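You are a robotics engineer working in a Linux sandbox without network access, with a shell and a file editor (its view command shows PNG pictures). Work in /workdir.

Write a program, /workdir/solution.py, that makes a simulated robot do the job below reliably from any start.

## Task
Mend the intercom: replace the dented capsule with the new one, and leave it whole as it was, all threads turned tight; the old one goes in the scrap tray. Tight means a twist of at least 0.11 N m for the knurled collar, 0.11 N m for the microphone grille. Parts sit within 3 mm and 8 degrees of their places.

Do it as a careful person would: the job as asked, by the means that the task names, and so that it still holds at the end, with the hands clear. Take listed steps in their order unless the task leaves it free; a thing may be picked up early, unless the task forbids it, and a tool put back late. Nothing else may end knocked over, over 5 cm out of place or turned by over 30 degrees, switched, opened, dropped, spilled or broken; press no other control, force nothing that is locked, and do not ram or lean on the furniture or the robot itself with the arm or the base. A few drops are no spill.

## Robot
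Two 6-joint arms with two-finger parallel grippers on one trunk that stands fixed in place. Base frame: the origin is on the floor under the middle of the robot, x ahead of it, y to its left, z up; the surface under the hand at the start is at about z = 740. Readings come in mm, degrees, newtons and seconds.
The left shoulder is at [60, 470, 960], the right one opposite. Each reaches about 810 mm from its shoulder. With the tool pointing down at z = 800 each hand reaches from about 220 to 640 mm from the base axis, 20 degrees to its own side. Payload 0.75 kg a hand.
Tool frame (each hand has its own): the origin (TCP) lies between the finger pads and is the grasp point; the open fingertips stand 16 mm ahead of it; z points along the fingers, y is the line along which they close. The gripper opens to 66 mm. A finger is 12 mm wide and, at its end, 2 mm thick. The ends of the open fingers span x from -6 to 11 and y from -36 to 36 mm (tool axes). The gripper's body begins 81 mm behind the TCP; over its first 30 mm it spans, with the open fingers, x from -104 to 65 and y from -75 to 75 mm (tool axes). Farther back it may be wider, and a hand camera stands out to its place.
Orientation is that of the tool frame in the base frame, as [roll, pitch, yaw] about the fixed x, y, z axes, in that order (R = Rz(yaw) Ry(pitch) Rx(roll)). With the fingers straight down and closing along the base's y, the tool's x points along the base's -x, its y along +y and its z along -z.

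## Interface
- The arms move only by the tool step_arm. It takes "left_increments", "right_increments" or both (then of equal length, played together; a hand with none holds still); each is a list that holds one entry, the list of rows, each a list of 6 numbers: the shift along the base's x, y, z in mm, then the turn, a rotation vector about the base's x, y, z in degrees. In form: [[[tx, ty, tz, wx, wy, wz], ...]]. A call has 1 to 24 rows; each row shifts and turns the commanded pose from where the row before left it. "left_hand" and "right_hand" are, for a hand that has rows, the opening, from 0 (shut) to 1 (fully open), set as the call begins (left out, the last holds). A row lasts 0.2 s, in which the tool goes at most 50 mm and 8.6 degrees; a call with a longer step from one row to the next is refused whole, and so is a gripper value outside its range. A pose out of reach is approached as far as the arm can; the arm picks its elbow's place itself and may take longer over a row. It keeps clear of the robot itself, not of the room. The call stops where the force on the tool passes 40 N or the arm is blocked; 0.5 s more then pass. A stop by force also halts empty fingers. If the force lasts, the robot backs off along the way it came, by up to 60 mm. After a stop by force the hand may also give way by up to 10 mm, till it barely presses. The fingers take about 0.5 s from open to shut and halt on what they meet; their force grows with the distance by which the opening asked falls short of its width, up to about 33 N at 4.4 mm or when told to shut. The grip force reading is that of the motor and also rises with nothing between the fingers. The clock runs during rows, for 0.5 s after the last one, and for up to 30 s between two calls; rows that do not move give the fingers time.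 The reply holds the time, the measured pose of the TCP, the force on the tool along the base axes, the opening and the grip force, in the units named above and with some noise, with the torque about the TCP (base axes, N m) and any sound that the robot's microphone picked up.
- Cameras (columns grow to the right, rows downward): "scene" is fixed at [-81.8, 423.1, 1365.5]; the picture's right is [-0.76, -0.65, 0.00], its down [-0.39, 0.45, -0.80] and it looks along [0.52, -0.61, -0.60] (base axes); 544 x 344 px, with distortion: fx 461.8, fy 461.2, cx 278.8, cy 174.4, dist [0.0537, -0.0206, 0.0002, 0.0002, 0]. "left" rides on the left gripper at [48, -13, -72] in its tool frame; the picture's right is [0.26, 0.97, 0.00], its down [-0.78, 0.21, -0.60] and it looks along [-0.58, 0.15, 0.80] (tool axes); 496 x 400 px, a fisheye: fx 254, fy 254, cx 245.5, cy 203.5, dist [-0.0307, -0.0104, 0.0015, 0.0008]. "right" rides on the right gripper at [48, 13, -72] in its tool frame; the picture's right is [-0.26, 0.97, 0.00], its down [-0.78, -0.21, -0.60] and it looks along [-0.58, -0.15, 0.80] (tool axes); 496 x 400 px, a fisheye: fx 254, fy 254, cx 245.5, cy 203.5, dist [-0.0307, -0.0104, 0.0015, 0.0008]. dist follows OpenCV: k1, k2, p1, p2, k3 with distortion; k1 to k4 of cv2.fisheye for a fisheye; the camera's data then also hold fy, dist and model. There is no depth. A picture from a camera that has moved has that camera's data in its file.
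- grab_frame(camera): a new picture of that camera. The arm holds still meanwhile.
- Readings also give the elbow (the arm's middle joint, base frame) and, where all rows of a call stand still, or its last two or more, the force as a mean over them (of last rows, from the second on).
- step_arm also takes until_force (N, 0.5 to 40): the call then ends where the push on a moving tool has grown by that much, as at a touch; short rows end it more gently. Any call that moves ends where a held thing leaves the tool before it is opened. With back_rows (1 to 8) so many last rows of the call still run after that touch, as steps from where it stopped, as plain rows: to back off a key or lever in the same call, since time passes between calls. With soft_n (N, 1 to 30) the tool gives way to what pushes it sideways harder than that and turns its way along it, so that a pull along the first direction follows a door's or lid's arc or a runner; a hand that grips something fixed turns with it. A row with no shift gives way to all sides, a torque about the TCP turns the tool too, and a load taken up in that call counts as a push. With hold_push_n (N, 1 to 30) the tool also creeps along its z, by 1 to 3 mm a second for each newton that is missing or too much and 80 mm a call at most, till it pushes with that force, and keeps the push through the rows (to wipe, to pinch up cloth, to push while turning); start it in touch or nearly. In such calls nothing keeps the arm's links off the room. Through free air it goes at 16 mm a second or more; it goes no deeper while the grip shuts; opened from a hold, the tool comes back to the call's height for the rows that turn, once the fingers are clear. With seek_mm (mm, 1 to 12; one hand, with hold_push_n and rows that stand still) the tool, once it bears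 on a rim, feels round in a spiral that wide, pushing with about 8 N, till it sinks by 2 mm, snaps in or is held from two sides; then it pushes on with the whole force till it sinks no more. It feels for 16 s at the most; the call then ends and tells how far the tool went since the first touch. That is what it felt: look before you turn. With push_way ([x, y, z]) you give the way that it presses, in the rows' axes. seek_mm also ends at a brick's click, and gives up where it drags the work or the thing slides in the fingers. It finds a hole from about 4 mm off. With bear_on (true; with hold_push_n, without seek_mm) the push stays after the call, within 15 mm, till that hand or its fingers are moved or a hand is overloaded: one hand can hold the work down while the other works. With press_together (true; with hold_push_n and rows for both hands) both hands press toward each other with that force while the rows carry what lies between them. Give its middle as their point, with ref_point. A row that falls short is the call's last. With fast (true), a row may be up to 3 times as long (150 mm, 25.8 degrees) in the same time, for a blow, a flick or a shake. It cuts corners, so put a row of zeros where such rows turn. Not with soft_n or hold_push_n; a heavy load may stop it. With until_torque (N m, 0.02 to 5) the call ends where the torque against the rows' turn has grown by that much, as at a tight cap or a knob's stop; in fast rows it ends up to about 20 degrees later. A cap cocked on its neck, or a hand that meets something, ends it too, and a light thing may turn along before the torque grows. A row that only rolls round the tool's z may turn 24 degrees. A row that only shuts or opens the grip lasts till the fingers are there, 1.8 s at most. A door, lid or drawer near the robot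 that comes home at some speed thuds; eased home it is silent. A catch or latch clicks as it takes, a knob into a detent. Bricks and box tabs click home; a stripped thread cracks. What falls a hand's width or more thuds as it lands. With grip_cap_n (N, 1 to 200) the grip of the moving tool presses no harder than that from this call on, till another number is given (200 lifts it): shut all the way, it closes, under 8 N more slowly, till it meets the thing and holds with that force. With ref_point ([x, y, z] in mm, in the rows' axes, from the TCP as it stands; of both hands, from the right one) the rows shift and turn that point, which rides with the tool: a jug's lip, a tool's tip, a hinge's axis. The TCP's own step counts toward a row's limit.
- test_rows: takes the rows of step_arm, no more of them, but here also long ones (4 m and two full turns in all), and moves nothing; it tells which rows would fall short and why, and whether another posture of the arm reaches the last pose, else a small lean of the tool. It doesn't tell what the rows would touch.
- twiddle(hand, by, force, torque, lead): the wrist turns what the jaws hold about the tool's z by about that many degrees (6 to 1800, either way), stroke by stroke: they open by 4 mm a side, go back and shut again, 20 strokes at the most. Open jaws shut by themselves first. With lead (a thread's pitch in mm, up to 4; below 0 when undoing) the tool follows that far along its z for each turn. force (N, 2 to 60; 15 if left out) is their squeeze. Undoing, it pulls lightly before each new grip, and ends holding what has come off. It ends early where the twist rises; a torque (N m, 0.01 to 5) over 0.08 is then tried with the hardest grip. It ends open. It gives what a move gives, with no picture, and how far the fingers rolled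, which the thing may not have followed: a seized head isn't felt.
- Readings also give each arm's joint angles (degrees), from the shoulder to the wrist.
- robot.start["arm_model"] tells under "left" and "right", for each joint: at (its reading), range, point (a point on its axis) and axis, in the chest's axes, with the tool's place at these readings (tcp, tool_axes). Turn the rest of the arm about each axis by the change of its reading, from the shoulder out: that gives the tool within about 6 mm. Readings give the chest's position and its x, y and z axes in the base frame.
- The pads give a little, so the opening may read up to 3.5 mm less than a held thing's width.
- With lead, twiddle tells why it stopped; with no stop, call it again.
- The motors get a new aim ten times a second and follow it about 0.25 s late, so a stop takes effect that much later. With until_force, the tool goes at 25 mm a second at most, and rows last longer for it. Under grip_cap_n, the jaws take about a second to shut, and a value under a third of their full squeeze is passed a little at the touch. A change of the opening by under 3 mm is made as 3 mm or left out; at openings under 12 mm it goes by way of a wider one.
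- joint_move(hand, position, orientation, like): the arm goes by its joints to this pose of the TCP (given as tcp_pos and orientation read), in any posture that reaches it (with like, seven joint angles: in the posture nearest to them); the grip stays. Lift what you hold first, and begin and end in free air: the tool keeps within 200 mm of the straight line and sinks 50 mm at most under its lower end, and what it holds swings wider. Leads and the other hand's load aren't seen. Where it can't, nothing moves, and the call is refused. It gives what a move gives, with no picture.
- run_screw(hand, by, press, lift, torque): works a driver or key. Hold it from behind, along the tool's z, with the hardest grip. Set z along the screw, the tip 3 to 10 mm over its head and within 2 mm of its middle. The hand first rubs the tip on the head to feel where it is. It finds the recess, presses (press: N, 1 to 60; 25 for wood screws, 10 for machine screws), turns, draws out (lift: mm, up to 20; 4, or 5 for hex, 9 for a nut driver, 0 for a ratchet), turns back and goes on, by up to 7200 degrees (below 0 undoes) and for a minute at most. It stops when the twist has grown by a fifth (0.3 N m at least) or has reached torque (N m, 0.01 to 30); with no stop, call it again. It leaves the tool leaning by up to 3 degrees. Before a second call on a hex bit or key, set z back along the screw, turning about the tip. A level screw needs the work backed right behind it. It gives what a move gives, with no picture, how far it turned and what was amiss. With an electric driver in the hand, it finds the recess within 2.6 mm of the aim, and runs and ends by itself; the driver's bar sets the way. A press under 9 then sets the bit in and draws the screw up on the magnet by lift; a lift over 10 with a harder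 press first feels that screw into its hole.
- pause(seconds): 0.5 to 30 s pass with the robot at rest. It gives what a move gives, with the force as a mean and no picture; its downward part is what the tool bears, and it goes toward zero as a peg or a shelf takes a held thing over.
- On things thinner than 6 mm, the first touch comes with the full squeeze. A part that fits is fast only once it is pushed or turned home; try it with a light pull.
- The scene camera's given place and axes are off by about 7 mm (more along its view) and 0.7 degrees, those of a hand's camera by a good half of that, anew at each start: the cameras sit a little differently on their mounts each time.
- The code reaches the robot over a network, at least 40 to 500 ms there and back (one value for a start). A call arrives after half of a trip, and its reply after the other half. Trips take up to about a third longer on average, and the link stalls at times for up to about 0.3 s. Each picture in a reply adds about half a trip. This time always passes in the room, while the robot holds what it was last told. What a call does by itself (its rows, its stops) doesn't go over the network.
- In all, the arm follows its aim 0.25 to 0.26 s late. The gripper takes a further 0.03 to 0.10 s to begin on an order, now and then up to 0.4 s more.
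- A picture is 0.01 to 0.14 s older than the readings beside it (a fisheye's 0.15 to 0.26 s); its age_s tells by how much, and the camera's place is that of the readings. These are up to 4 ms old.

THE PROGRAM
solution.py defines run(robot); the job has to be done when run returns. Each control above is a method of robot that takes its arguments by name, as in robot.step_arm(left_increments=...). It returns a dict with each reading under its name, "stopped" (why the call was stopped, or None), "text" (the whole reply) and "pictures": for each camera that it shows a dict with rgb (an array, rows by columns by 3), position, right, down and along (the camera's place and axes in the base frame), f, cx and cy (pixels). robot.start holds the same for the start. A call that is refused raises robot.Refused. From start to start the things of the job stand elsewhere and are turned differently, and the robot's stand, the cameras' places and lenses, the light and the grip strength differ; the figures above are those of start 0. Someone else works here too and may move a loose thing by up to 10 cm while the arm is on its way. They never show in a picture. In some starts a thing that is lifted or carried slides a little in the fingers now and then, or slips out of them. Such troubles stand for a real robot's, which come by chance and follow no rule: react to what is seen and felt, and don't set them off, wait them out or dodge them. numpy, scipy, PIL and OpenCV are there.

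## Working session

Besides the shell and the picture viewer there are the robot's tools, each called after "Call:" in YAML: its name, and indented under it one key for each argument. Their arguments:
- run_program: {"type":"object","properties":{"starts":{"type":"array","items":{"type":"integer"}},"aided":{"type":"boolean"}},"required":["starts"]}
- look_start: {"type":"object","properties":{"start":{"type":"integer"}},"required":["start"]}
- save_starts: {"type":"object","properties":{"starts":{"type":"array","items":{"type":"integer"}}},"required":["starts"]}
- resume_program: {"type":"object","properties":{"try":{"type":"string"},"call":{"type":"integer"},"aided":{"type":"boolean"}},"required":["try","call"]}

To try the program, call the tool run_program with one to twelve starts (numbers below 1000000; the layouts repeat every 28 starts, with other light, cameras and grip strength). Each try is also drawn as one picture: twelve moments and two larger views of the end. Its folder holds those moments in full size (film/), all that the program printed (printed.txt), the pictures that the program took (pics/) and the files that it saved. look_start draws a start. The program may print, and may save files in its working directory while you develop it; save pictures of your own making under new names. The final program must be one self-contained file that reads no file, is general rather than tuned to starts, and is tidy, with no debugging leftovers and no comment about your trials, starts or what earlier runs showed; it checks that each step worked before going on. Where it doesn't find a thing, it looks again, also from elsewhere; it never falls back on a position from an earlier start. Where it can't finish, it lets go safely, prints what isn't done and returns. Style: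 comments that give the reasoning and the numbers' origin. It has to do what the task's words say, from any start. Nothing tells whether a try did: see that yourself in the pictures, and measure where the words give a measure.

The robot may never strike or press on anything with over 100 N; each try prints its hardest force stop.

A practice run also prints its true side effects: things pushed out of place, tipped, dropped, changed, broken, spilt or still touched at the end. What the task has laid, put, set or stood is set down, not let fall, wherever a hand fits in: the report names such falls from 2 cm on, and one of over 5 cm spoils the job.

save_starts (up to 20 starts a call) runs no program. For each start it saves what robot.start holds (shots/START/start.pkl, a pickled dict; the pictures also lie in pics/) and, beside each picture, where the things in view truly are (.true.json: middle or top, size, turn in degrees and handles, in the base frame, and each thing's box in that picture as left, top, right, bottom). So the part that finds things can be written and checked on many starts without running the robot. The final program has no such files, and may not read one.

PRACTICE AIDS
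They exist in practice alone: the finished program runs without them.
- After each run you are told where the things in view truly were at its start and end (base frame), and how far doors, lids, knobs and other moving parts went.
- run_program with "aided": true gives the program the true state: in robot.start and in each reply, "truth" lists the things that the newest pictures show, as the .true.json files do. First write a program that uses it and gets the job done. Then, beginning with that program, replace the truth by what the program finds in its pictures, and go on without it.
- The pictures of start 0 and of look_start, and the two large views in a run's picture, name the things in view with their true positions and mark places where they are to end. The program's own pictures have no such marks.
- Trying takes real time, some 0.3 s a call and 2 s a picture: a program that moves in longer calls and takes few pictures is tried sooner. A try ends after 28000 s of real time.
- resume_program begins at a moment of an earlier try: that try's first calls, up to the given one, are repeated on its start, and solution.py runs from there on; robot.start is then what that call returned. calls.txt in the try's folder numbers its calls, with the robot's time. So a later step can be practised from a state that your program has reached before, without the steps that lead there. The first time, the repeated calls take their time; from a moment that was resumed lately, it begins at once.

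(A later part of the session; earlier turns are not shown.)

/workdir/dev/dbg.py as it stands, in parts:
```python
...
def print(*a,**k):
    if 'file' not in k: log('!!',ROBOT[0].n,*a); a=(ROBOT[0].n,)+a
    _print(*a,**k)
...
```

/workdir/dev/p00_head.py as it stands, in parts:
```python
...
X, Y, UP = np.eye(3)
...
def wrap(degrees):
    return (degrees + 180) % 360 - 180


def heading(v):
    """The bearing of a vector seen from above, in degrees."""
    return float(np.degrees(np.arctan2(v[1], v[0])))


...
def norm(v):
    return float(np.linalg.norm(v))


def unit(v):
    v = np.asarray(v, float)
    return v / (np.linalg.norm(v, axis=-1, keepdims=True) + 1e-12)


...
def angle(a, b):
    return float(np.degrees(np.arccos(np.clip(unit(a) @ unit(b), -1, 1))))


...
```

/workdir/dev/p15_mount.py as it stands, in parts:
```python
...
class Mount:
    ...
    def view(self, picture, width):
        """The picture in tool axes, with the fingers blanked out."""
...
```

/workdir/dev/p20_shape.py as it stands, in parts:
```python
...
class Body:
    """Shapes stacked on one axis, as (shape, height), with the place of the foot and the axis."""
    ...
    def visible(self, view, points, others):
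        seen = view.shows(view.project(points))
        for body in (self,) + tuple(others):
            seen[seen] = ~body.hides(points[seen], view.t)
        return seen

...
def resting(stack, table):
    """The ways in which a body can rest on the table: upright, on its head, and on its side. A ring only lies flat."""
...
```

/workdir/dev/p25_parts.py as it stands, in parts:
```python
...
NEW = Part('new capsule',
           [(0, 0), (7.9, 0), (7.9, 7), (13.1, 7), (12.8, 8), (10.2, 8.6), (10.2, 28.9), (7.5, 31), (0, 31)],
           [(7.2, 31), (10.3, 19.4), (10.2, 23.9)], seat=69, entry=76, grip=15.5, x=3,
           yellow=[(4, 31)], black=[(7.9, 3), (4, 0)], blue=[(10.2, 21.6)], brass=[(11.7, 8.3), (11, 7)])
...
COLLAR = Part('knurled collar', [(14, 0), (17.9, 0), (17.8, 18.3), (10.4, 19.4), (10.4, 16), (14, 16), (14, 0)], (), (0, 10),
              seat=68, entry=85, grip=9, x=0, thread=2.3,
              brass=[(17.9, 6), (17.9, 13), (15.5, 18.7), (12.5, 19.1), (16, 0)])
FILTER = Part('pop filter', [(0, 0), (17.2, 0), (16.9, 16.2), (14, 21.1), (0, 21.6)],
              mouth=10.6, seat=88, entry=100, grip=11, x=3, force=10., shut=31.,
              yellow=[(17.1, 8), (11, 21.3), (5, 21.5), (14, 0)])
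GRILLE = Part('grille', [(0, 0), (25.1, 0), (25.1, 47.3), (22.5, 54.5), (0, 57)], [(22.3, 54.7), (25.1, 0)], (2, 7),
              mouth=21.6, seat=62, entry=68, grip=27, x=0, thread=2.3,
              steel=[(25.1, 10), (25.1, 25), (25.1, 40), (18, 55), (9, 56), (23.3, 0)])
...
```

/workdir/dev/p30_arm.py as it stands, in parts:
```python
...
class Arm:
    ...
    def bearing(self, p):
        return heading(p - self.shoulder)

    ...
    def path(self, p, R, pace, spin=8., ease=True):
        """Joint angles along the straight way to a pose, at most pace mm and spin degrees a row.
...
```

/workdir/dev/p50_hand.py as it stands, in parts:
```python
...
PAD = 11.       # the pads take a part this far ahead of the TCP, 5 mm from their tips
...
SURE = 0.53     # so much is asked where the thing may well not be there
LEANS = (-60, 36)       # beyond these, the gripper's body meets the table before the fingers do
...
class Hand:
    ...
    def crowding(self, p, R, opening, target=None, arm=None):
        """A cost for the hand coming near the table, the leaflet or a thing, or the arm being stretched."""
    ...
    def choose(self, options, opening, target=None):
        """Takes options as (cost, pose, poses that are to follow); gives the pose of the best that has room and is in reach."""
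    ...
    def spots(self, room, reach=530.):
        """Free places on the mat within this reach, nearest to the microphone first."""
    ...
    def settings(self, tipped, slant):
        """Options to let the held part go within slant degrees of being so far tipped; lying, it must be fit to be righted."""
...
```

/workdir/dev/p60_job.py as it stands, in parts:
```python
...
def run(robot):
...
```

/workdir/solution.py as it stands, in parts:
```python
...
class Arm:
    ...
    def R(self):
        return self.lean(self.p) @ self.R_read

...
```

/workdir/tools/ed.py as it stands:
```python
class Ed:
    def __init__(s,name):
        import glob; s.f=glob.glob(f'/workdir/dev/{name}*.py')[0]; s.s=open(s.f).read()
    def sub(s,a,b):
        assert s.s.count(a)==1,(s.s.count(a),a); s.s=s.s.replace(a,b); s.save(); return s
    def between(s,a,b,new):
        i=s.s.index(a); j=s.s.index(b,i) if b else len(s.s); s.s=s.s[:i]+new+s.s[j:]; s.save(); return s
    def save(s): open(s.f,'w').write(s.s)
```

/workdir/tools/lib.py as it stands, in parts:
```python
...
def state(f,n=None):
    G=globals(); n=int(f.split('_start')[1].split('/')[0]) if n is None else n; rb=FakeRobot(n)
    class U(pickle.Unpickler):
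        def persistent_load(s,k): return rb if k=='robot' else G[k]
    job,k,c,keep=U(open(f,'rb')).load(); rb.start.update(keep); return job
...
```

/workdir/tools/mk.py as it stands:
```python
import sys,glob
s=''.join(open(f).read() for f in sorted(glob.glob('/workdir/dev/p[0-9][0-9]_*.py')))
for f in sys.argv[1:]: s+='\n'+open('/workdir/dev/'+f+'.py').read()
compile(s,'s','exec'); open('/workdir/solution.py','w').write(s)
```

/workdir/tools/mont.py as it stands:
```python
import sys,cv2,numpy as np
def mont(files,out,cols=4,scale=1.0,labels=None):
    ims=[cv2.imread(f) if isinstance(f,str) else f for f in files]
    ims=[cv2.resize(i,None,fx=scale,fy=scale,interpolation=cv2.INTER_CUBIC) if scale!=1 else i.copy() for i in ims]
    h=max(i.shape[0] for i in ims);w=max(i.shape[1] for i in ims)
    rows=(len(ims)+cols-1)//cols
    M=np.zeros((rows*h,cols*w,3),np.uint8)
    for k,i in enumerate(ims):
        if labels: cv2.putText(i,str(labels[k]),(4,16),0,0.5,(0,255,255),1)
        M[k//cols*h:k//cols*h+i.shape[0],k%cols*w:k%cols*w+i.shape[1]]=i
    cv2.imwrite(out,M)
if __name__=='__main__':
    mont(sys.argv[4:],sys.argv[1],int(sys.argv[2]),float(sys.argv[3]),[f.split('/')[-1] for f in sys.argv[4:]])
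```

View /workdir/pics/m1.png

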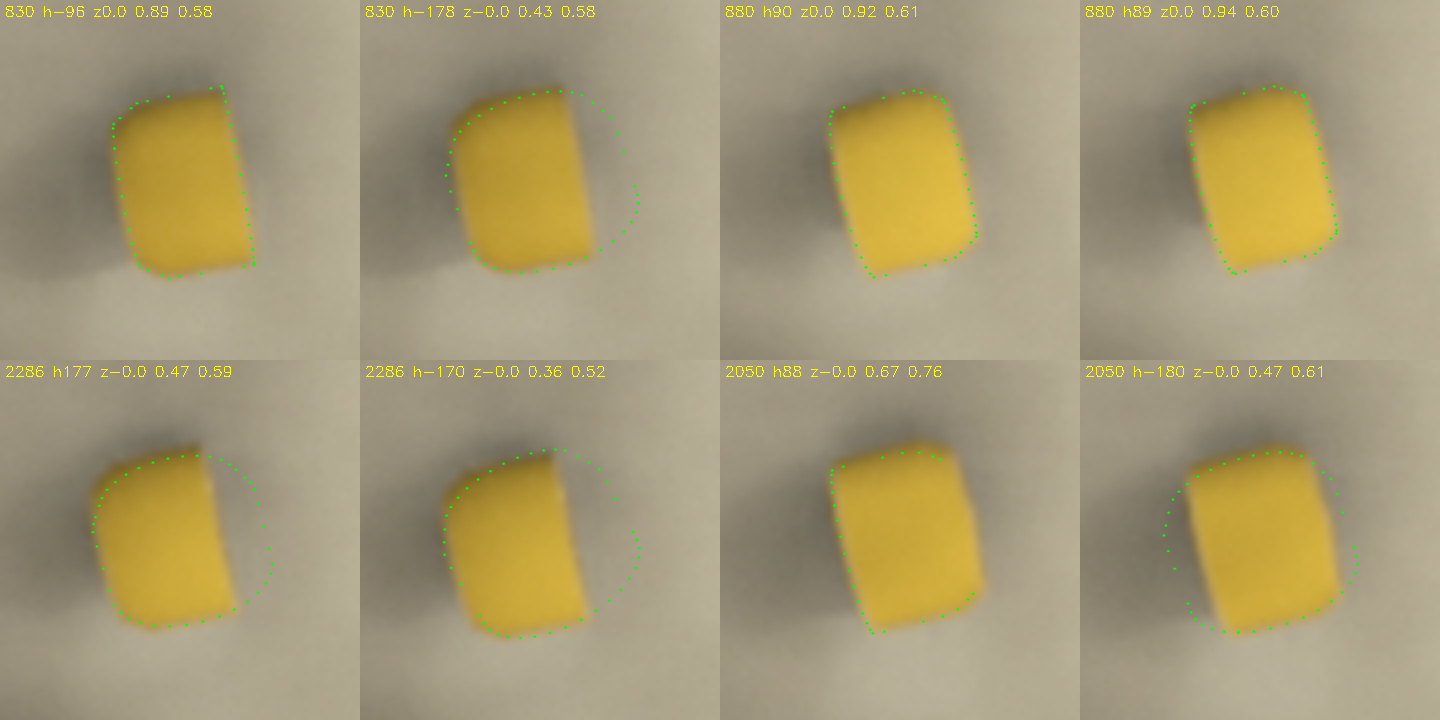

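```bash
cd /workdir && cat > /tmp/e2.py <<'EOF'
import sys; sys.path.insert(0,'/workdir/tools')
from ed import Ed
e=Ed('p20')
e.sub('''        self.foot = self.profile[:, 1].min()
''','''        self.run = np.diff(self.profile, axis=0)        # along each face of the profile, and square to it
        self.out = unit(self.run[:, ::-1] * [1, -1])
''')
e.sub('''np.zeros((int(4 * (self.height - self.foot)) + 5,''','''np.zeros((int(4 * self.height) + 5,''')
e.sub('''np.round(4 * (self.profile - [0, self.foot]) + [0, 2])''','''np.round(4 * self.profile + [0, 2])''')
e.sub('''np.round(4 * (points[..., 2] - self.foot) + 2)''','''np.round(4 * points[..., 2] + 2)''')
e.sub('''    def outline(self, eye, spacing):
''','''    def facing(self, point):
        """The outward direction of the face nearest to a point (radius, height)."""
        offsets = point - self.profile[:-1]
        share = np.clip((offsets * self.run).sum(1) / (self.run ** 2).sum(1), 0, 1)
        return self.out[np.linalg.norm(offsets - share[:, None] * self.run, axis=1).argmin()]

    def outline(self, eye, spacing):
''')
e.sub('''        run = np.diff(self.profile, axis=0)
        out = unit(run[:, ::-1] * [1, -1])
        found = []
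''','''        run, out, found = self.run, self.out, []
''')
e.sub('''        """Its visible patches of paint, as (colour, points)."""''','''        """Its visible patches of paint, as (colour, points). Faces that are seen edge on are left out."""''')
e.sub('''                patches.append((colour, points[self.visible(view, points, others)]))
''','''                normals = np.concatenate([r * circle + z * self.axis for r, z in map(shape.facing, circles)])
                points = points[(unit(view.t - points) * normals).sum(1) > 0.2]
                patches.append((colour, points[self.visible(view, points, others)]))
''')
EOF
python3 /tmp/e2.py; cd tools; timeout 500 python3 ev.py 'grille,pop fi,knurle,new ca,dented+shock' | awk '{print}' | cut -c1-100; timeout 300 python3 sit.py
```

```text
15 35 new  t98 y-111: U 0.21 g-9 H 0.30 g-10 S 0.62 h-172 S 0.60 h-173
15 119 new  t0 y-65: U 0.65 g-8 H -0.15 g-19 S 0.29 h79 S 0.24 h105
15 385 gril t0 y-1: U 0.80 g-1 H 0.48 g-9 m0.00 S 0.66 h79 S 0.64 h-133
15 391 pop  t0 y-64: U 0.98 g-1 H 0.57 g-6 m0.00 S 0.68 h-136 S 0.63 h-163
15 396 knur t0 y8: U 0.90 g1 H 0.82 g-1 S 0.65 h-17 S 0.57 h39
15 523 dent t0 y9: U 0.86 g-2 H 0.51 g-8 S 0.67 h0 S 0.66 h0
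15 639 gril t90 y-29: U 0.58 g-7 H 0.35 g-4 m0.00 S 0.89 h-120 S 0.63 h-160
15 849 knur t0 y-8: U 0.86 g-1 H 0.80 g-2 S 0.60 h-18 S 0.59 h-8
15 899 pop  t0 y-97: U 0.97 g-0 H 0.53 g-6 m0.00 S 0.72 h162 S 0.69 h179
15 946 dent t0 y23: U 0.86 g-2 H 0.43 g-7 S 0.62 h-29 S 0.62 h-41
15 1005 new  t98 y-137: U 0.13 g7 H 0.16 g8 S 0.88 h-27 S 0.88 h-28
18 41 new  t0 y-69: U 0.66 g-0 H 0.26 g4 S 0.23 h60 S 0.23 h40
18 159 gril t0 y71: U 0.60 g-1 H 0.38 g-8 m0.00 S 0.50 h155 S 0.47 h-178
18 178 pop  t180 y-137: U 0.91 g4 H 1.17 g-2 m0.41 S 0.63 h-25 S 0.62 h-71
18 330 knur t0 y-4: U 0.83 g-2 H 0.72 g-3 S 0.57 h-34 S 0.55 h120
18 336 dent t0 y-42: U 0.87 g-3 H 0.42 g-10 S 0.63 h-67 S 0.63 h-67
18 409 gril t180 y-57: U 0.77 g-3 H 1.06 g-0 m0.20 S 0.63 h160 S 0.59 h-2
18 518 knur t90 y-45: U 0.47 g-14 H 0.49 g-2 S 0.87 h-134 S 0.70 h46
18 575 knur t0 y-136: U 0.89 g-1 H 0.76 g-2 S 0.60 h-43 S 0.55 h137
18 725 pop  t180 y-106: U 0.86 g3 H 1.15 g-2 m0.34 S 0.68 h121 S 0.61 h134
18 777 pop  t180 y-62: U 0.88 g3 H 1.16 g-1 m0.31 S 0.64 h157 S 0.61 h-164
18 830 pop  t90 y174: U 0.52 g-11 H 0.16 g-10 m0.00 S 0.89 h-96 S 0.77 h84
18 880 pop  t90 y-3: U 0.50 g-13 H 0.22 g-10 m0.00 S 0.95 h90 S 0.88 h88
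18 929 pop  t90 y-4: U 0.50 g-14 H 0.11 g-15 m0.00 S 0.88 h91 S 0.86 h88
18 2050 pop  t90 y-3: U 0.54 g-13 H 0.14 g-17 m0.00 S 0.81 h89 S 0.70 h88
18 2286 pop  t90 y176: U 0.50 g-11 H 0.14 g-13 m0.00 S 0.91 h-93 S 0.90 h-94
18 2582 pop  t90 y-3: U 0.53 g-15 H 0.14 g-17 m0.00 S 0.91 h89 S 0.81 h88
18 2967 pop  t90 y-4: U 0.52 g-12 H 0.24 g-10 m0.00 S 0.90 h88 S 0.90 h88
18 3131 pop  t180 y-134: U 0.91 g3 H 1.17 g-1 m0.34 S 0.69 h38 S 0.63 h82
18 3186 dent t0 y-43: U 0.85 g-4 H 0.50 g-9 S 0.41 h-118 S 0.37 h-79
18 3258 new  t98 y-97: U 0.14 g1 H 0.07 g-10 S 0.77 h-2 S 0.76 h-3
18 3308 new  t98 y-4: U 0.03 g-20 H 0.04 g-14 S 0.76 h86 S 0.62 h90
18 3351 new  t0 y-174: U 0.65 g-4 H 0.17 g-8 S 0.23 h-15 S 0.11 h-6
18 3463 gril t90 y-39: U 0.58 g-5 H 0.39 g-8 m0.00 S 0.77 h53 S 0.75 h-127
18 3514 gril t180 y-116: U 0.71 g-2 H 0.98 g-0 m0.19 S 0.58 h-1 S 0.55 h178
18 3573 knur t0 y-43: U 0.87 g-1 H 0.76 g-2 S 0.58 h-33 S 0.56 h-22
18 3697 dent t100 y153: U 0.43 g-5 H 0.25 g-15 S 0.86 h-117 S 0.86 h-117
18 3996 new  t98 y66: U 0.02 g-19 H 0.11 g-14 S 0.61 h136 S 0.51 h130
20 35 new  t98 y94: U 0.26 g-11 H 0.28 g-11 S 0.62 h-172 S 0.62 h-173
20 86 new  t98 y164: U 0.03 g5 H 0.19 g-10 S 0.88 h-101 S 0.65 h-108
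21 35 new  t0 y83: U 0.77 g2 H 0.13 g5 S 0.24 h22 S 0.21 h8
21 271 pop  t0 y-49: U 0.98 g-1 H 0.60 g-7 m0.00 S 0.65 h-57 S 0.64 h-81
21 276 knur t0 y-67: U 0.91 g-0 H 0.80 g-1 S 0.54 h-20 S 0.51 h-39
21 281 dent t0 y178: U 0.88 g-2 H 0.47 g-11 S 0.65 h0 S 0.65 h0
21 300 gril t180 y110: U 0.77 g-5 H 1.06 g-2 m0.11 S 0.58 h3 S 0.58 h163
21 697 knur t180 y112: U 0.69 g1 H 0.89 g0 S 0.50 h20 S 0.46 h42
21 743 knur t90 y-19: U 0.43 g-11 H 0.24 g-16 S 0.91 h-107 S 0.87 h71
21 790 knur t0 y118: U 0.90 g0 H 0.83 g-1 S 0.59 h-18 S 0.53 h-5
21 845 pop  t0 y-39: U 0.93 g-5 H 0.51 g-11 m0.00 S 0.64 h117 S 0.56 h57
21 896 dent t0 y164: U 0.84 g-2 H 0.38 g-14 S 0.59 h-9 S 0.59 h-16
21 1130 knur t90 y-176: U 0.44 g-10 H 0.34 g-11 S 0.88 h95 S 0.88 h-84
21 1232 knur t90 y-2: U 0.42 g-11 H 0.39 g-8 S 0.91 h-91 S 0.90 h-92
21 1331 knur t90 y179: U 0.33 g-16 H 0.40 g-7 S 0.91 h-89 S 0.87 h89
21 1379 knur t0 y66: U 0.89 g-0 H 0.80 g-1 S 0.61 h-0 S 0.54 h-16
21 1456 pop  t0 y79: U 0.99 g-1 H 0.62 g-6 m0.00 S 0.68 h-78 S 0.55 h-65
21 1505 dent t92 y-42: U 0.47 g-2 H 0.22 g-8 S 0.56 h56 S 0.55 h54
21 1559 dent t92 y180: U 0.39 g-7 H 0.27 g-13 S 0.76 h82 S 0.76 h82
21 1610 dent t102 y10: U 0.31 g-10 H 0.23 g-14 S 0.67 h-82 S 0.67 h-82
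21 1655 dent t102 y6: U 0.31 g-10 H 0.29 g-7 S 0.66 h-87 S 0.65 h-78
21 1705 dent t0 y168: U 0.87 g-2 H 0.50 g-12 S 0.65 h-6 S 0.64 h-11
dented capsule False 10 support [0.32 0.33 0.39 0.41] match [0.28 0.28 0.3  0.33] first [0.2  0.22 0.23 0.28]
new capsule True 21 support [0.64 0.65 0.69 0.79] match [0.66 0.71 0.8  0.82] first [0.83 0.87 0.93 0.99]
new capsule False 10 support [0.29 0.3  0.32 0.38] match [0.44 0.45 0.48 0.55] first [0.39 0.41 0.51 0.64]
shock ring True 25 support [0.47 0.51 0.57 0.7 ] match [0.63 0.66 0.7  0.77] first [0.75 0.79 0.84 0.95]
shock ring False 3 support [0.53 0.53 0.54 0.56] match [0.12 0.12 0.13 0.15] first [0.02 0.03 0.03 0.04]
knurled collar True 28 support [0.66 0.7  0.81 0.88] match [0.71 0.77 0.83 0.91] first [0.74 0.8  0.87 0.98]
knurled collar False 13 support [0.25 0.26 0.3  0.4 ] match [0.06 0.06 0.11 0.14] first [0.01 0.01 0.04 0.06]
pop filter True 19 support [0.3  0.69 0.79 0.92] match [0.46 0.83 0.89 0.96] first [0.7 1.  1.  1. ]
pop filter False 11 support [0.27 0.31 0.34 0.44] match [0.19 0.19 0.21 0.34] first [0.1  0.11 0.17 0.29]
grille True 30 support [0.76 0.82 0.87 0.91] match [0.8  0.82 0.86 0.9 ] first [0.77 0.82 0.84 0.92]
grille False 5 support [0.14 0.15 0.17 0.2 ] match [0.19 0.2  0.21 0.23] first [0.26 0.26 0.27 0.28]
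```

```bash
cd /workdir && python3 - <<'EOF'
import sys; sys.path.insert(0,'/workdir/tools')
from ed import Ed
e=Ed('p50')
e.sub('''        return seen.foot[2] - self.foot[2] - part.seat if seen.match > SURE else None''','''        # The sum is over 1.1 for a part that is there, and under 0.95 on what lies beneath it.
        return seen.foot[2] - self.foot[2] - part.seat if seen.support + seen.match > 1.02 else None''')
EOF
cd tools; cat > t14.py <<'EOF'
from lib import *
import time
class R_:
    pass
for f in sorted(glob.glob('/workdir/runs/065_*/step20_*.pkl'))+glob.glob('/workdir/runs/065_start20/step1_*'):
    job=state(f); job.arm.robot.test_rows=lambda **k:{'text':''}
    print(f,len(job.spots(40)),len(job.spots(40,560)))
    for part,lean in ((NEW,66),(NEW,62),(NEW,98),(GRILLE,144),(GRILLE,180),(COLLAR,-140),(FILTER,54),(COLLAR,-90),(COLLAR,8),(NEW,-30)):
        keep=job.loose.pop(part,None)
        ax=-np.array([np.sin(np.radians(lean)),0,np.cos(np.radians(lean))]); job.held=Body(part,np.array([1,0,PAD])-ax*part.grip,ax)
        t=time.time(); side=angle(resting(part,0)[-1].axis,UP); out=''
        for tipped,slant in ((0, part.slant), (side, 20), (-side, 20), (180, part.slant)):
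            o=job.settings(tipped,slant)
            try: p,R=job.choose(o,part.opening)
            except Trouble: out+=f' no{tipped:.0f}/{len(o)}'; continue
            out+=f' {tipped:.0f}/{len(o)} cost {[x[0] for x in o if x[1][0] is p][0]:.0f}+{job.crowding(p,R,part.opening):.0f} {p.round()} yaw {wrap(heading(R[:,1])-90-job.arm.bearing(p)):.0f} lean {np.degrees(np.arcsin(R[2,0])):.0f} tilt {angle(R@job.held.axis,UP):.0f}'; break
        print('  ',part.name[:6],lean,out,f'{time.time()-t:.1f}s')
        if keep: job.loose[part]=keep
EOF
timeout 560 python3 t14.py
```

```text
/workdir/runs/065_start15/step20_472.pkl 114 128
   new ca 66  0/594 cost 69+0 [ 390. -507.  764.] yaw 61 lean -54 tilt 12 0.4s
   new ca 62  0/990 cost 35+0 [ 394. -523.  764.] yaw 91 lean -54 tilt 8 0.4s
   new ca 98  no0/0 98/198 cost 0+0 [ 396. -500.  763.] yaw 0 lean -0 tilt 98 0.2s
   grille 144  no0/0 90/1188 cost 4+0 [ 423. -580.  772.] yaw -61 lean -54 tilt 90 1.0s
   grille 180  no0/0 no90/0 no-90/0 180/198 cost 2+0 [ 456. -470.  781.] yaw -30 lean 0 tilt 180 0.2s
   knurle -140  no0/0 no90/0 -90/396 cost 53+0 [ 400. -401.  768.] yaw -59 lean 36 tilt 104 0.4s
   pop fi 54  0/1122 cost 7+0 [ 409. -508.  760.] yaw 91 lean -51 tilt 3 0.5s
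   knurle -90  no0/0 no90/0 -90/198 cost 2+0 [ 411. -486.  769.] yaw -30 lean 0 tilt 90 0.2s
   knurle 8  0/330 cost 0+0 [ 424. -350.  760.] yaw 0 lean -8 tilt 0 0.1s
   new ca -30  0/198 cost 2+0 [ 446. -473.  765.] yaw -30 lean 30 tilt 0 0.1s
/workdir/runs/065_start18/step20_290.pkl 187 188
   new ca 66  0/792 cost 41+25 [ 435. -492.  763.] yaw 61 lean -57 tilt 9 0.7s
   new ca 62  0/1320 cost 33+0 [ 436. -492.  763.] yaw 61 lean -54 tilt 8 0.8s
   new ca 98  no0/0 98/264 cost 0+0 [ 396. -515.  763.] yaw 0 lean -0 tilt 98 0.2s
   grille 144  no0/0 90/1716 cost 4+0 [ 407. -521.  772.] yaw -61 lean -54 tilt 90 1.9s
   grille 180  no0/0 no90/0 no-90/0 180/286 cost 0+0 [ 411. -515.  781.] yaw 0 lean 0 tilt 180 0.2s
   knurle -140  no0/0 no90/0 -90/550 cost 51+0 [ 402. -505.  767.] yaw -29 lean 36 tilt 104 0.6s
   pop fi 54  0/1650 cost 5+0 [ 421. -492.  759.] yaw 61 lean -51 tilt 3 1.1s
   knurle -90  no0/0 no90/0 -90/275 cost 2+0 [ 396. -501.  769.] yaw -30 lean 0 tilt 90 0.5s
   knurle 8  0/330 cost 4+0 [ 470. -201.  760.] yaw 60 lean -8 tilt 0 0.1s
   new ca -30  0/264 cost 0+0 [ 401. -516.  764.] yaw 0 lean 30 tilt 0 0.1s
/workdir/runs/065_start20/step20_148.pkl 135 140
   new ca 66  0/594 cost 41+25 [ 407. -537.  763.] yaw -61 lean -57 tilt 9 0.2s
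   new ca 62  0/990 cost 35+0 [ 311. -689.  763.] yaw -91 lean -54 tilt 8 0.3s
   new ca 98  no0/0 98/198 cost 2+0 [ 381. -575.  763.] yaw 30 lean -0 tilt 98 0.1s
   grille 144  no0/0 90/1188 cost 4+0 [ 407. -536.  772.] yaw -61 lean -54 tilt 90 0.6s
   grille 180  no0/0 no90/0 no-90/0 180/198 cost 4+0 [ 365. -621.  781.] yaw -60 lean 0 tilt 180 0.1s
   knurle -140  no0/0 no90/0 -90/396 cost 53+0 [ 402. -646.  767.] yaw 59 lean 36 tilt 104 0.3s
   pop fi 54  0/1188 cost 5+4 [ 297. -697.  759.] yaw 61 lean -51 tilt 3 0.4s
   knurle -90  no0/0 no90/0 -90/198 cost 4+0 [ 381. -634.  769.] yaw 60 lean 0 tilt 90 0.2s
   knurle 8  0/330 cost 10+0 [320. -21. 760.] yaw 30 lean -8 tilt 0 0.1s
   new ca -30  0/198 cost 2+0 [ 311. -696.  764.] yaw 29 lean 30 tilt 0 0.1s
/workdir/runs/065_start21/step20_235.pkl 134 168
   new ca 66  0/693 cost 41+25 [ 571. -448.  762.] yaw 61 lean -57 tilt 9 0.6s
   new ca 62  0/1155 cost 33+0 [ 571. -447.  763.] yaw 61 lean -54 tilt 8 0.8s
   new ca 98  no0/0 98/231 cost 0+0 [ 441. -500.  762.] yaw 0 lean -0 tilt 98 0.2s
   grille 144  no0/0 90/1518 cost 4+0 [ 408. -565.  771.] yaw -61 lean -54 tilt 90 1.6s
   grille 180  no0/0 no90/0 no-90/0 180/253 cost 0+0 [ 471. -485.  780.] yaw 0 lean 0 tilt 180 0.2s
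   knurle -140  no0/0 no90/0 -90/528 cost 51+0 [ 447. -459.  767.] yaw -29 lean 36 tilt 104 0.6s
   pop fi 54  0/1518 cost 5+0 [ 390. -506.  759.] yaw 61 lean -51 tilt 3 0.8s
   knurle -90  no0/0 no90/0 -90/264 cost 2+0 [ 442. -456.  768.] yaw -30 lean 0 tilt 90 0.4s
   knurle 8  0/330 cost 4+0 [ 395. -410.  759.] yaw -60 lean -8 tilt 0 0.2s
   new ca -30  0/231 cost 0+0 [ 446. -501.  764.] yaw 0 lean 30 tilt 0 0.1s
/workdir/runs/065_start20/step1_28.pkl 134 139
   new ca 66  0/594 cost 41+25 [ 389. -537.  763.] yaw 61 lean -57 tilt 9 0.3s
   new ca 62  0/990 cost 33+0 [ 390. -536.  763.] yaw 61 lean -54 tilt 8 0.4s
   new ca 98  no0/0 98/198 cost 0+0 [ 396. -530.  763.] yaw 0 lean -0 tilt 98 0.1s
   grille 144  no0/0 90/1188 cost 4+0 [ 392. -521.  772.] yaw -61 lean -54 tilt 90 0.8s
   grille 180  no0/0 no90/0 no-90/0 180/198 cost 0+0 [ 396. -530.  781.] yaw 0 lean 0 tilt 180 0.1s
   knurle -140  no0/0 no90/0 -90/396 cost 53+0 [ 398. -537.  767.] yaw -59 lean 36 tilt 104 0.4s
   pop fi 54  0/1188 cost 5+0 [ 390. -536.  759.] yaw 61 lean -51 tilt 3 0.4s
   knurle -90  no0/0 no90/0 -90/198 cost 4+0 [ 396. -532.  769.] yaw -60 lean 0 tilt 90 0.3s
   knurle 8  0/330 cost 6+0 [350. -51. 760.] yaw 30 lean -8 tilt 0 0.1s
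   new ca -30  0/198 cost 0+0 [ 401. -531.  764.] yaw 0 lean 30 tilt 0 0.1s
```

```bash
cd /workdir && python3 - <<'EOF'
import sys; sys.path.insert(0,'/workdir/tools')
from ed import Ed
e=Ed('p50')
e.between("        leans = [wanted] if LEANS","        for rank, spot in enumerate(self.spots(40)[:120:4]","""        leans = {float(np.clip(wanted, LEANS[0] + spare, LEANS[1])) for spare in (1, 4, 7, 10)}
""")
e.sub("                for lean in leans:\n","                for lean in [lean for lean in sorted(leans) if abs(lean - wanted) < slant]:\n")
EOF
python3 tools/mk.py dbg go
```

```text
(no output)
```

Call:
run_program:
  starts: [18,20,21,24,25,27,15,22]
  aided: true

```text
start 18: the program ran to its end; ended at 948 s after 578 calls; force stops 8, the hardest at 46 N; side effects: wj capsule is still touched; picture: runs/066_start18/film.png
truly, at the start (base frame, mm): intercom microphone middle [352.0, -200.0, 778.0], turned -55.0 degrees; new capsule middle [415.0, -330.0, 763.0], turned -69.0 degrees; microphone grille middle [352.0, -200.0, 831.0], turned -55.0 degrees; scrap tray top [434.0, 82.0, 744.0], turned -94.0 degrees; scrap tray middle [434.0, 82.0, 751.0], turned -94.0 degrees; capsule board middle [447.0, -351.0, 748.0], turned -89.0 degrees; intercom leaflet middle [667.0, -185.0, 873.0], turned -89.0 degrees
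truly, at the end (base frame, mm): intercom microphone middle [352.0, -201.0, 778.0], turned -55.0 degrees; pop filter middle [304.0, -94.0, 751.0], turned 20.0 degrees; new capsule middle [352.0, -199.0, 846.0], turned -62.0 degrees; knurled collar middle [380.0, -48.0, 750.0], turned 45.0 degrees; microphone grille middle [441.0, -124.0, 768.0], turned 36.0 degrees; scrap tray top [434.0, 82.0, 744.0], turned -94.0 degrees; capsule board middle [447.0, -351.0, 748.0], turned -89.0 degrees; intercom leaflet middle [667.0, -185.0, 873.0], turned -89.0 degrees; scrap tray middle [434.0, 82.0, 751.0], turned -94.0 degrees
312 Trying again, since the new capsule does not snap in.
346 Trying again, since the new capsule does not snap in.
392 Trying again, since the new capsule does not snap in.
431 Trying again, since the new capsule does not snap in.
469 Trying again, since the new capsule does not snap in.
502 Trying again, since the new capsule does not snap in.
538 Trying again, since the new capsule does not snap in.
577 FAILED 7 put on the new capsule Trouble('the new capsule does not snap in')

start 20: the program ran to its end; ended at 1357 s after 978 calls; force stops 0; side effects: none; picture: runs/066_start20/film.png
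truly, at the start (base frame, mm): intercom microphone middle [347.0, -182.0, 778.0], turned -85.0 degrees; new capsule middle [351.0, -396.0, 752.0], turned 94.0 degrees; microphone grille middle [347.0, -182.0, 831.0], turned -85.0 degrees; scrap tray top [415.0, 56.0, 744.0], turned -76.0 degrees; scrap tray middle [415.0, 56.0, 751.0], turned -76.0 degrees; capsule board middle [425.0, -363.0, 748.0], turned -86.0 degrees; intercom leaflet middle [608.0, -214.0, 873.0], turned -91.0 degrees
truly, at the end (base frame, mm): intercom microphone middle [347.0, -187.0, 778.0], turned -87.0 degrees; new capsule middle [347.0, -187.0, 825.0], turned -95.0 degrees; microphone grille middle [347.0, -187.0, 831.0], turned -16.0 degrees; dented capsule middle [423.0, 65.0, 759.0], turned -78.0 degrees; scrap tray top [415.0, 56.0, 744.0], turned -76.0 degrees; scrap tray middle [415.0, 56.0, 751.0], turned -76.0 degrees; t-shirt middle [548.0, 305.0, 751.0], its own corners (two of the hem, then the upper outer ends) [[705.0, 351.0, 749.0], [705.0, 259.0, 750.0], [603.0, 205.0, 750.0], [603.0, 406.0, 750.0]], the middle of its top edge [731.0, 305.0, 742.0], 29% lying open; intercom leaflet middle [608.0, -214.0, 873.0], turned -91.0 degrees; capsule board middle [425.0, -363.0, 748.0], turned -86.0 degrees
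978 done 978 1355

start 21: the program ran to its end; ended at 1275 s after 808 calls; force stops 1, the hardest at 40 N; side effects: none; picture: runs/066_start21/film.png
truly, at the start (base frame, mm): intercom microphone middle [389.0, -153.0, 778.0], turned -117.0 degrees; new capsule middle [440.0, -327.0, 763.0], turned 83.0 degrees; microphone grille middle [389.0, -153.0, 831.0], turned -117.0 degrees; scrap tray top [373.0, 129.0, 744.0], turned -92.0 degrees; capsule board middle [416.0, -302.0, 748.0], turned -96.0 degrees; scrap tray middle [373.0, 129.0, 751.0], turned -92.0 degrees; intercom leaflet middle [628.0, -75.0, 873.0], turned -87.0 degrees
truly, at the end (base frame, mm): intercom microphone middle [389.0, -153.0, 778.0], turned -117.0 degrees; new capsule middle [389.0, -153.0, 825.0], turned 118.0 degrees; microphone grille middle [389.0, -153.0, 831.0], turned -31.0 degrees; dented capsule middle [363.0, 111.0, 756.0], turned 153.0 degrees; scrap tray top [374.0, 130.0, 744.0], turned -92.0 degrees; scrap tray middle [374.0, 130.0, 751.0], turned -92.0 degrees; intercom leaflet middle [628.0, -75.0, 873.0], turned -87.0 degrees; t-shirt middle [548.0, 355.0, 751.0], its own corners (two of the hem, then the upper outer ends) [[705.0, 401.0, 749.0], [705.0, 309.0, 750.0], [603.0, 255.0, 750.0], [603.0, 456.0, 750.0]], the middle of its top edge [731.0, 355.0, 742.0], 29% lying open; capsule board middle [417.0, -303.0, 748.0], turned -96.0 degrees
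808 done 808 1273

start 24: the program ran to its end; ended at 1362 s after 930 calls; force stops 0; side effects: none; picture: runs/066_start24/film.png
truly, at the start (base frame, mm): intercom microphone middle [325.0, -116.0, 778.0], turned -129.0 degrees; new capsule middle [397.0, -287.0, 752.0], turned -148.0 degrees; microphone grille middle [325.0, -116.0, 831.0], turned -129.0 degrees; scrap tray top [389.0, 59.0, 744.0], turned -108.0 degrees; scrap tray middle [389.0, 59.0, 751.0], turned -108.0 degrees; capsule board middle [394.0, -363.0, 748.0], turned -85.0 degrees; intercom leaflet middle [601.0, -175.0, 873.0], turned -87.0 degrees; t-shirt middle [548.0, 305.0, 751.0], its own corners (two of the hem, then the upper outer ends) [[705.0, 351.0, 749.0], [705.0, 259.0, 750.0], [603.0, 205.0, 750.0], [603.0, 406.0, 750.0]], the middle of its top edge [731.0, 305.0, 742.0], 29% lying open
truly, at the end (base frame, mm): intercom microphone middle [324.0, -119.0, 778.0], turned -129.0 degrees; new capsule middle [324.0, -119.0, 825.0], turned 8.0 degrees; microphone grille middle [324.0, -119.0, 831.0], turned -57.0 degrees; dented capsule middle [396.0, 65.0, 759.0], turned 11.0 degrees; scrap tray top [389.0, 59.0, 744.0], turned -108.0 degrees; scrap tray middle [389.0, 59.0, 751.0], turned -108.0 degrees; intercom leaflet middle [601.0, -175.0, 873.0], turned -87.0 degrees; t-shirt middle [548.0, 305.0, 751.0], its own corners (two of the hem, then the upper outer ends) [[705.0, 351.0, 749.0], [705.0, 259.0, 750.0], [603.0, 205.0, 750.0], [603.0, 406.0, 750.0]], the middle of its top edge [731.0, 305.0, 742.0], 29% lying open; capsule board middle [394.0, -363.0, 748.0], turned -85.0 degrees
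930 done 930 1361

start 25: the program ran to its end; ended at 1445 s after 1025 calls; force stops 0; side effects: none; picture: runs/066_start25/film.png
truly, at the start (base frame, mm): intercom microphone middle [382.0, -225.0, 778.0], turned -54.0 degrees; new capsule middle [362.0, -384.0, 752.0], turned -97.0 degrees; microphone grille middle [382.0, -225.0, 831.0], turned -54.0 degrees; scrap tray top [365.0, -41.0, 744.0], turned -86.0 degrees; scrap tray middle [365.0, -41.0, 751.0], turned -86.0 degrees; capsule board middle [431.0, -406.0, 748.0], turned -99.0 degrees; intercom leaflet middle [619.0, -180.0, 873.0], turned -84.0 degrees; t-shirt middle [548.0, 255.0, 751.0], its own corners (two of the hem, then the upper outer ends) [[705.0, 300.0, 749.0], [705.0, 208.0, 750.0], [603.0, 155.0, 750.0], [603.0, 356.0, 750.0]], the middle of its top edge [731.0, 255.0, 742.0], 29% lying open
truly, at the end (base frame, mm): intercom microphone middle [382.0, -228.0, 778.0], turned -55.0 degrees; new capsule middle [382.0, -228.0, 825.0], turned 50.0 degrees; microphone grille middle [382.0, -228.0, 831.0], turned 28.0 degrees; dented capsule middle [363.0, -42.0, 759.0], turned -36.0 degrees; scrap tray top [365.0, -41.0, 744.0], turned -86.0 degrees; scrap tray middle [365.0, -41.0, 751.0], turned -86.0 degrees; intercom leaflet middle [619.0, -180.0, 873.0], turned -84.0 degrees; t-shirt middle [548.0, 255.0, 751.0], its own corners (two of the hem, then the upper outer ends) [[705.0, 300.0, 749.0], [705.0, 208.0, 750.0], [603.0, 155.0, 750.0], [603.0, 356.0, 750.0]], the middle of its top edge [731.0, 255.0, 742.0], 29% lying open; capsule board middle [431.0, -406.0, 748.0], turned -99.0 degrees
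1025 done 1025 1444

start 27: the program ran to its end; ended at 1172 s after 693 calls; force stops 0; side effects: none; picture: runs/066_start27/film.png
truly, at the start (base frame, mm): intercom microphone middle [360.0, -211.0, 778.0], turned -12.0 degrees; new capsule middle [395.0, -360.0, 763.0], turned 140.0 degrees; microphone grille middle [360.0, -211.0, 831.0], turned -12.0 degrees; scrap tray top [380.0, 17.0, 744.0], turned -103.0 degrees; scrap tray middle [380.0, 17.0, 751.0], turned -103.0 degrees; capsule board middle [424.0, -362.0, 748.0], turned -111.0 degrees; intercom leaflet middle [629.0, -87.0, 873.0], turned -84.0 degrees
truly, at the end (base frame, mm): intercom microphone middle [359.0, -211.0, 778.0], turned -12.0 degrees; pop filter middle [316.0, -103.0, 751.0], turned 62.0 degrees; new capsule middle [359.0, -211.0, 825.0], turned 163.0 degrees; knurled collar middle [359.0, -211.0, 820.0], turned 67.0 degrees; microphone grille middle [435.0, -121.0, 768.0], turned 70.0 degrees; dented capsule middle [242.0, -174.0, 755.0], turned 6.0 degrees; scrap tray top [380.0, 17.0, 744.0], turned -103.0 degrees; capsule board middle [425.0, -362.0, 748.0], turned -111.0 degrees; scrap tray middle [380.0, 17.0, 751.0], turned -103.0 degrees; intercom leaflet middle [629.0, -87.0, 873.0], turned -84.0 degrees; t-shirt middle [548.0, 305.0, 751.0], its own corners (two of the hem, then the upper outer ends) [[705.0, 350.0, 749.0], [705.0, 258.0, 750.0], [603.0, 205.0, 750.0], [603.0, 406.0, 750.0]], the middle of its top edge [731.0, 305.0, 742.0], 29% lying open
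422 Trying again, since the microphone is not where it was.
464 Trying again, since the microphone is not where it was.
502 Trying again, since the microphone is not where it was.
538 Trying again, since the microphone is not where it was.
578 Trying again, since the microphone is not where it was.
615 Trying again, since the microphone is not where it was.
656 Trying again, since the microphone is not where it was.
692 FAILED 9 put on the knurled collar Lost('the microphone is not where it was')

start 15: the program ran to its end; ended at 1594 s after 1045 calls; force stops 0; side effects: none; picture: runs/066_start15/film.png
truly, at the start (base frame, mm): intercom microphone middle [345.0, -91.0, 778.0], turned -41.0 degrees; new capsule middle [384.0, -234.0, 752.0], turned -111.0 degrees; microphone grille middle [345.0, -91.0, 831.0], turned -41.0 degrees; scrap tray top [448.0, 155.0, 744.0], turned -119.0 degrees; scrap tray middle [448.0, 155.0, 751.0], turned -119.0 degrees; capsule board middle [458.0, -250.0, 748.0], turned -83.0 degrees; intercom leaflet middle [662.0, -98.0, 873.0], turned -95.0 degrees
truly, at the end (base frame, mm): intercom microphone middle [346.0, -92.0, 778.0], turned -41.0 degrees; microphone grille middle [346.0, -92.0, 831.0], turned 42.0 degrees; dented capsule middle [453.0, 152.0, 759.0], turned -35.0 degrees; scrap tray top [448.0, 155.0, 744.0], turned -119.0 degrees; scrap tray middle [448.0, 155.0, 751.0], turned -119.0 degrees; t-shirt middle [598.0, 405.0, 751.0], its own corners (two of the hem, then the upper outer ends) [[755.0, 451.0, 749.0], [755.0, 359.0, 750.0], [653.0, 305.0, 750.0], [653.0, 506.0, 750.0]], the middle of its top edge [781.0, 405.0, 742.0], 29% lying open; intercom leaflet middle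 [662.0, -98.0, 873.0], turned -95.0 degrees; capsule board middle [458.0, -250.0, 748.0], turned -83.0 degrees
54 Trying again, since the arm does not get to its place.
108 Trying again, since the arm does not get to its place.
1045 done 1045 1593

start 22: the program ran to its end; ended at 1570 s after 907 calls; force stops 0; side effects: none; picture: runs/066_start22/film.png
truly, at the start (base frame, mm): intercom microphone middle [282.0, -38.0, 778.0], turned -122.0 degrees; new capsule middle [357.0, -207.0, 755.0], turned 177.0 degrees; microphone grille middle [282.0, -38.0, 831.0], turned -122.0 degrees; scrap tray top [401.0, 181.0, 744.0], turned -111.0 degrees; scrap tray middle [401.0, 181.0, 751.0], turned -111.0 degrees; capsule board middle [430.0, -262.0, 748.0], turned -90.0 degrees; intercom leaflet middle [622.0, -18.0, 873.0], turned -84.0 degrees
truly, at the end (base frame, mm): intercom microphone middle [277.0, -41.0, 778.0], turned -118.0 degrees; microphone grille middle [277.0, -41.0, 831.0], turned -63.0 degrees; dented capsule middle [399.0, 182.0, 759.0], turned -176.0 degrees; scrap tray top [401.0, 181.0, 744.0], turned -111.0 degrees; scrap tray middle [401.0, 181.0, 751.0], turned -111.0 degrees; t-shirt middle [548.0, 405.0, 751.0], its own corners (two of the hem, then the upper outer ends) [[705.0, 450.0, 749.0], [705.0, 358.0, 750.0], [603.0, 305.0, 750.0], [603.0, 506.0, 750.0]], the middle of its top edge [731.0, 405.0, 742.0], 29% lying open; intercom leaflet middle [622.0, -18.0, 873.0], turned -84.0 degrees; capsule board middle [430.0, -262.0, 748.0], turned -90.0 degrees
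907 done 907 1568
```

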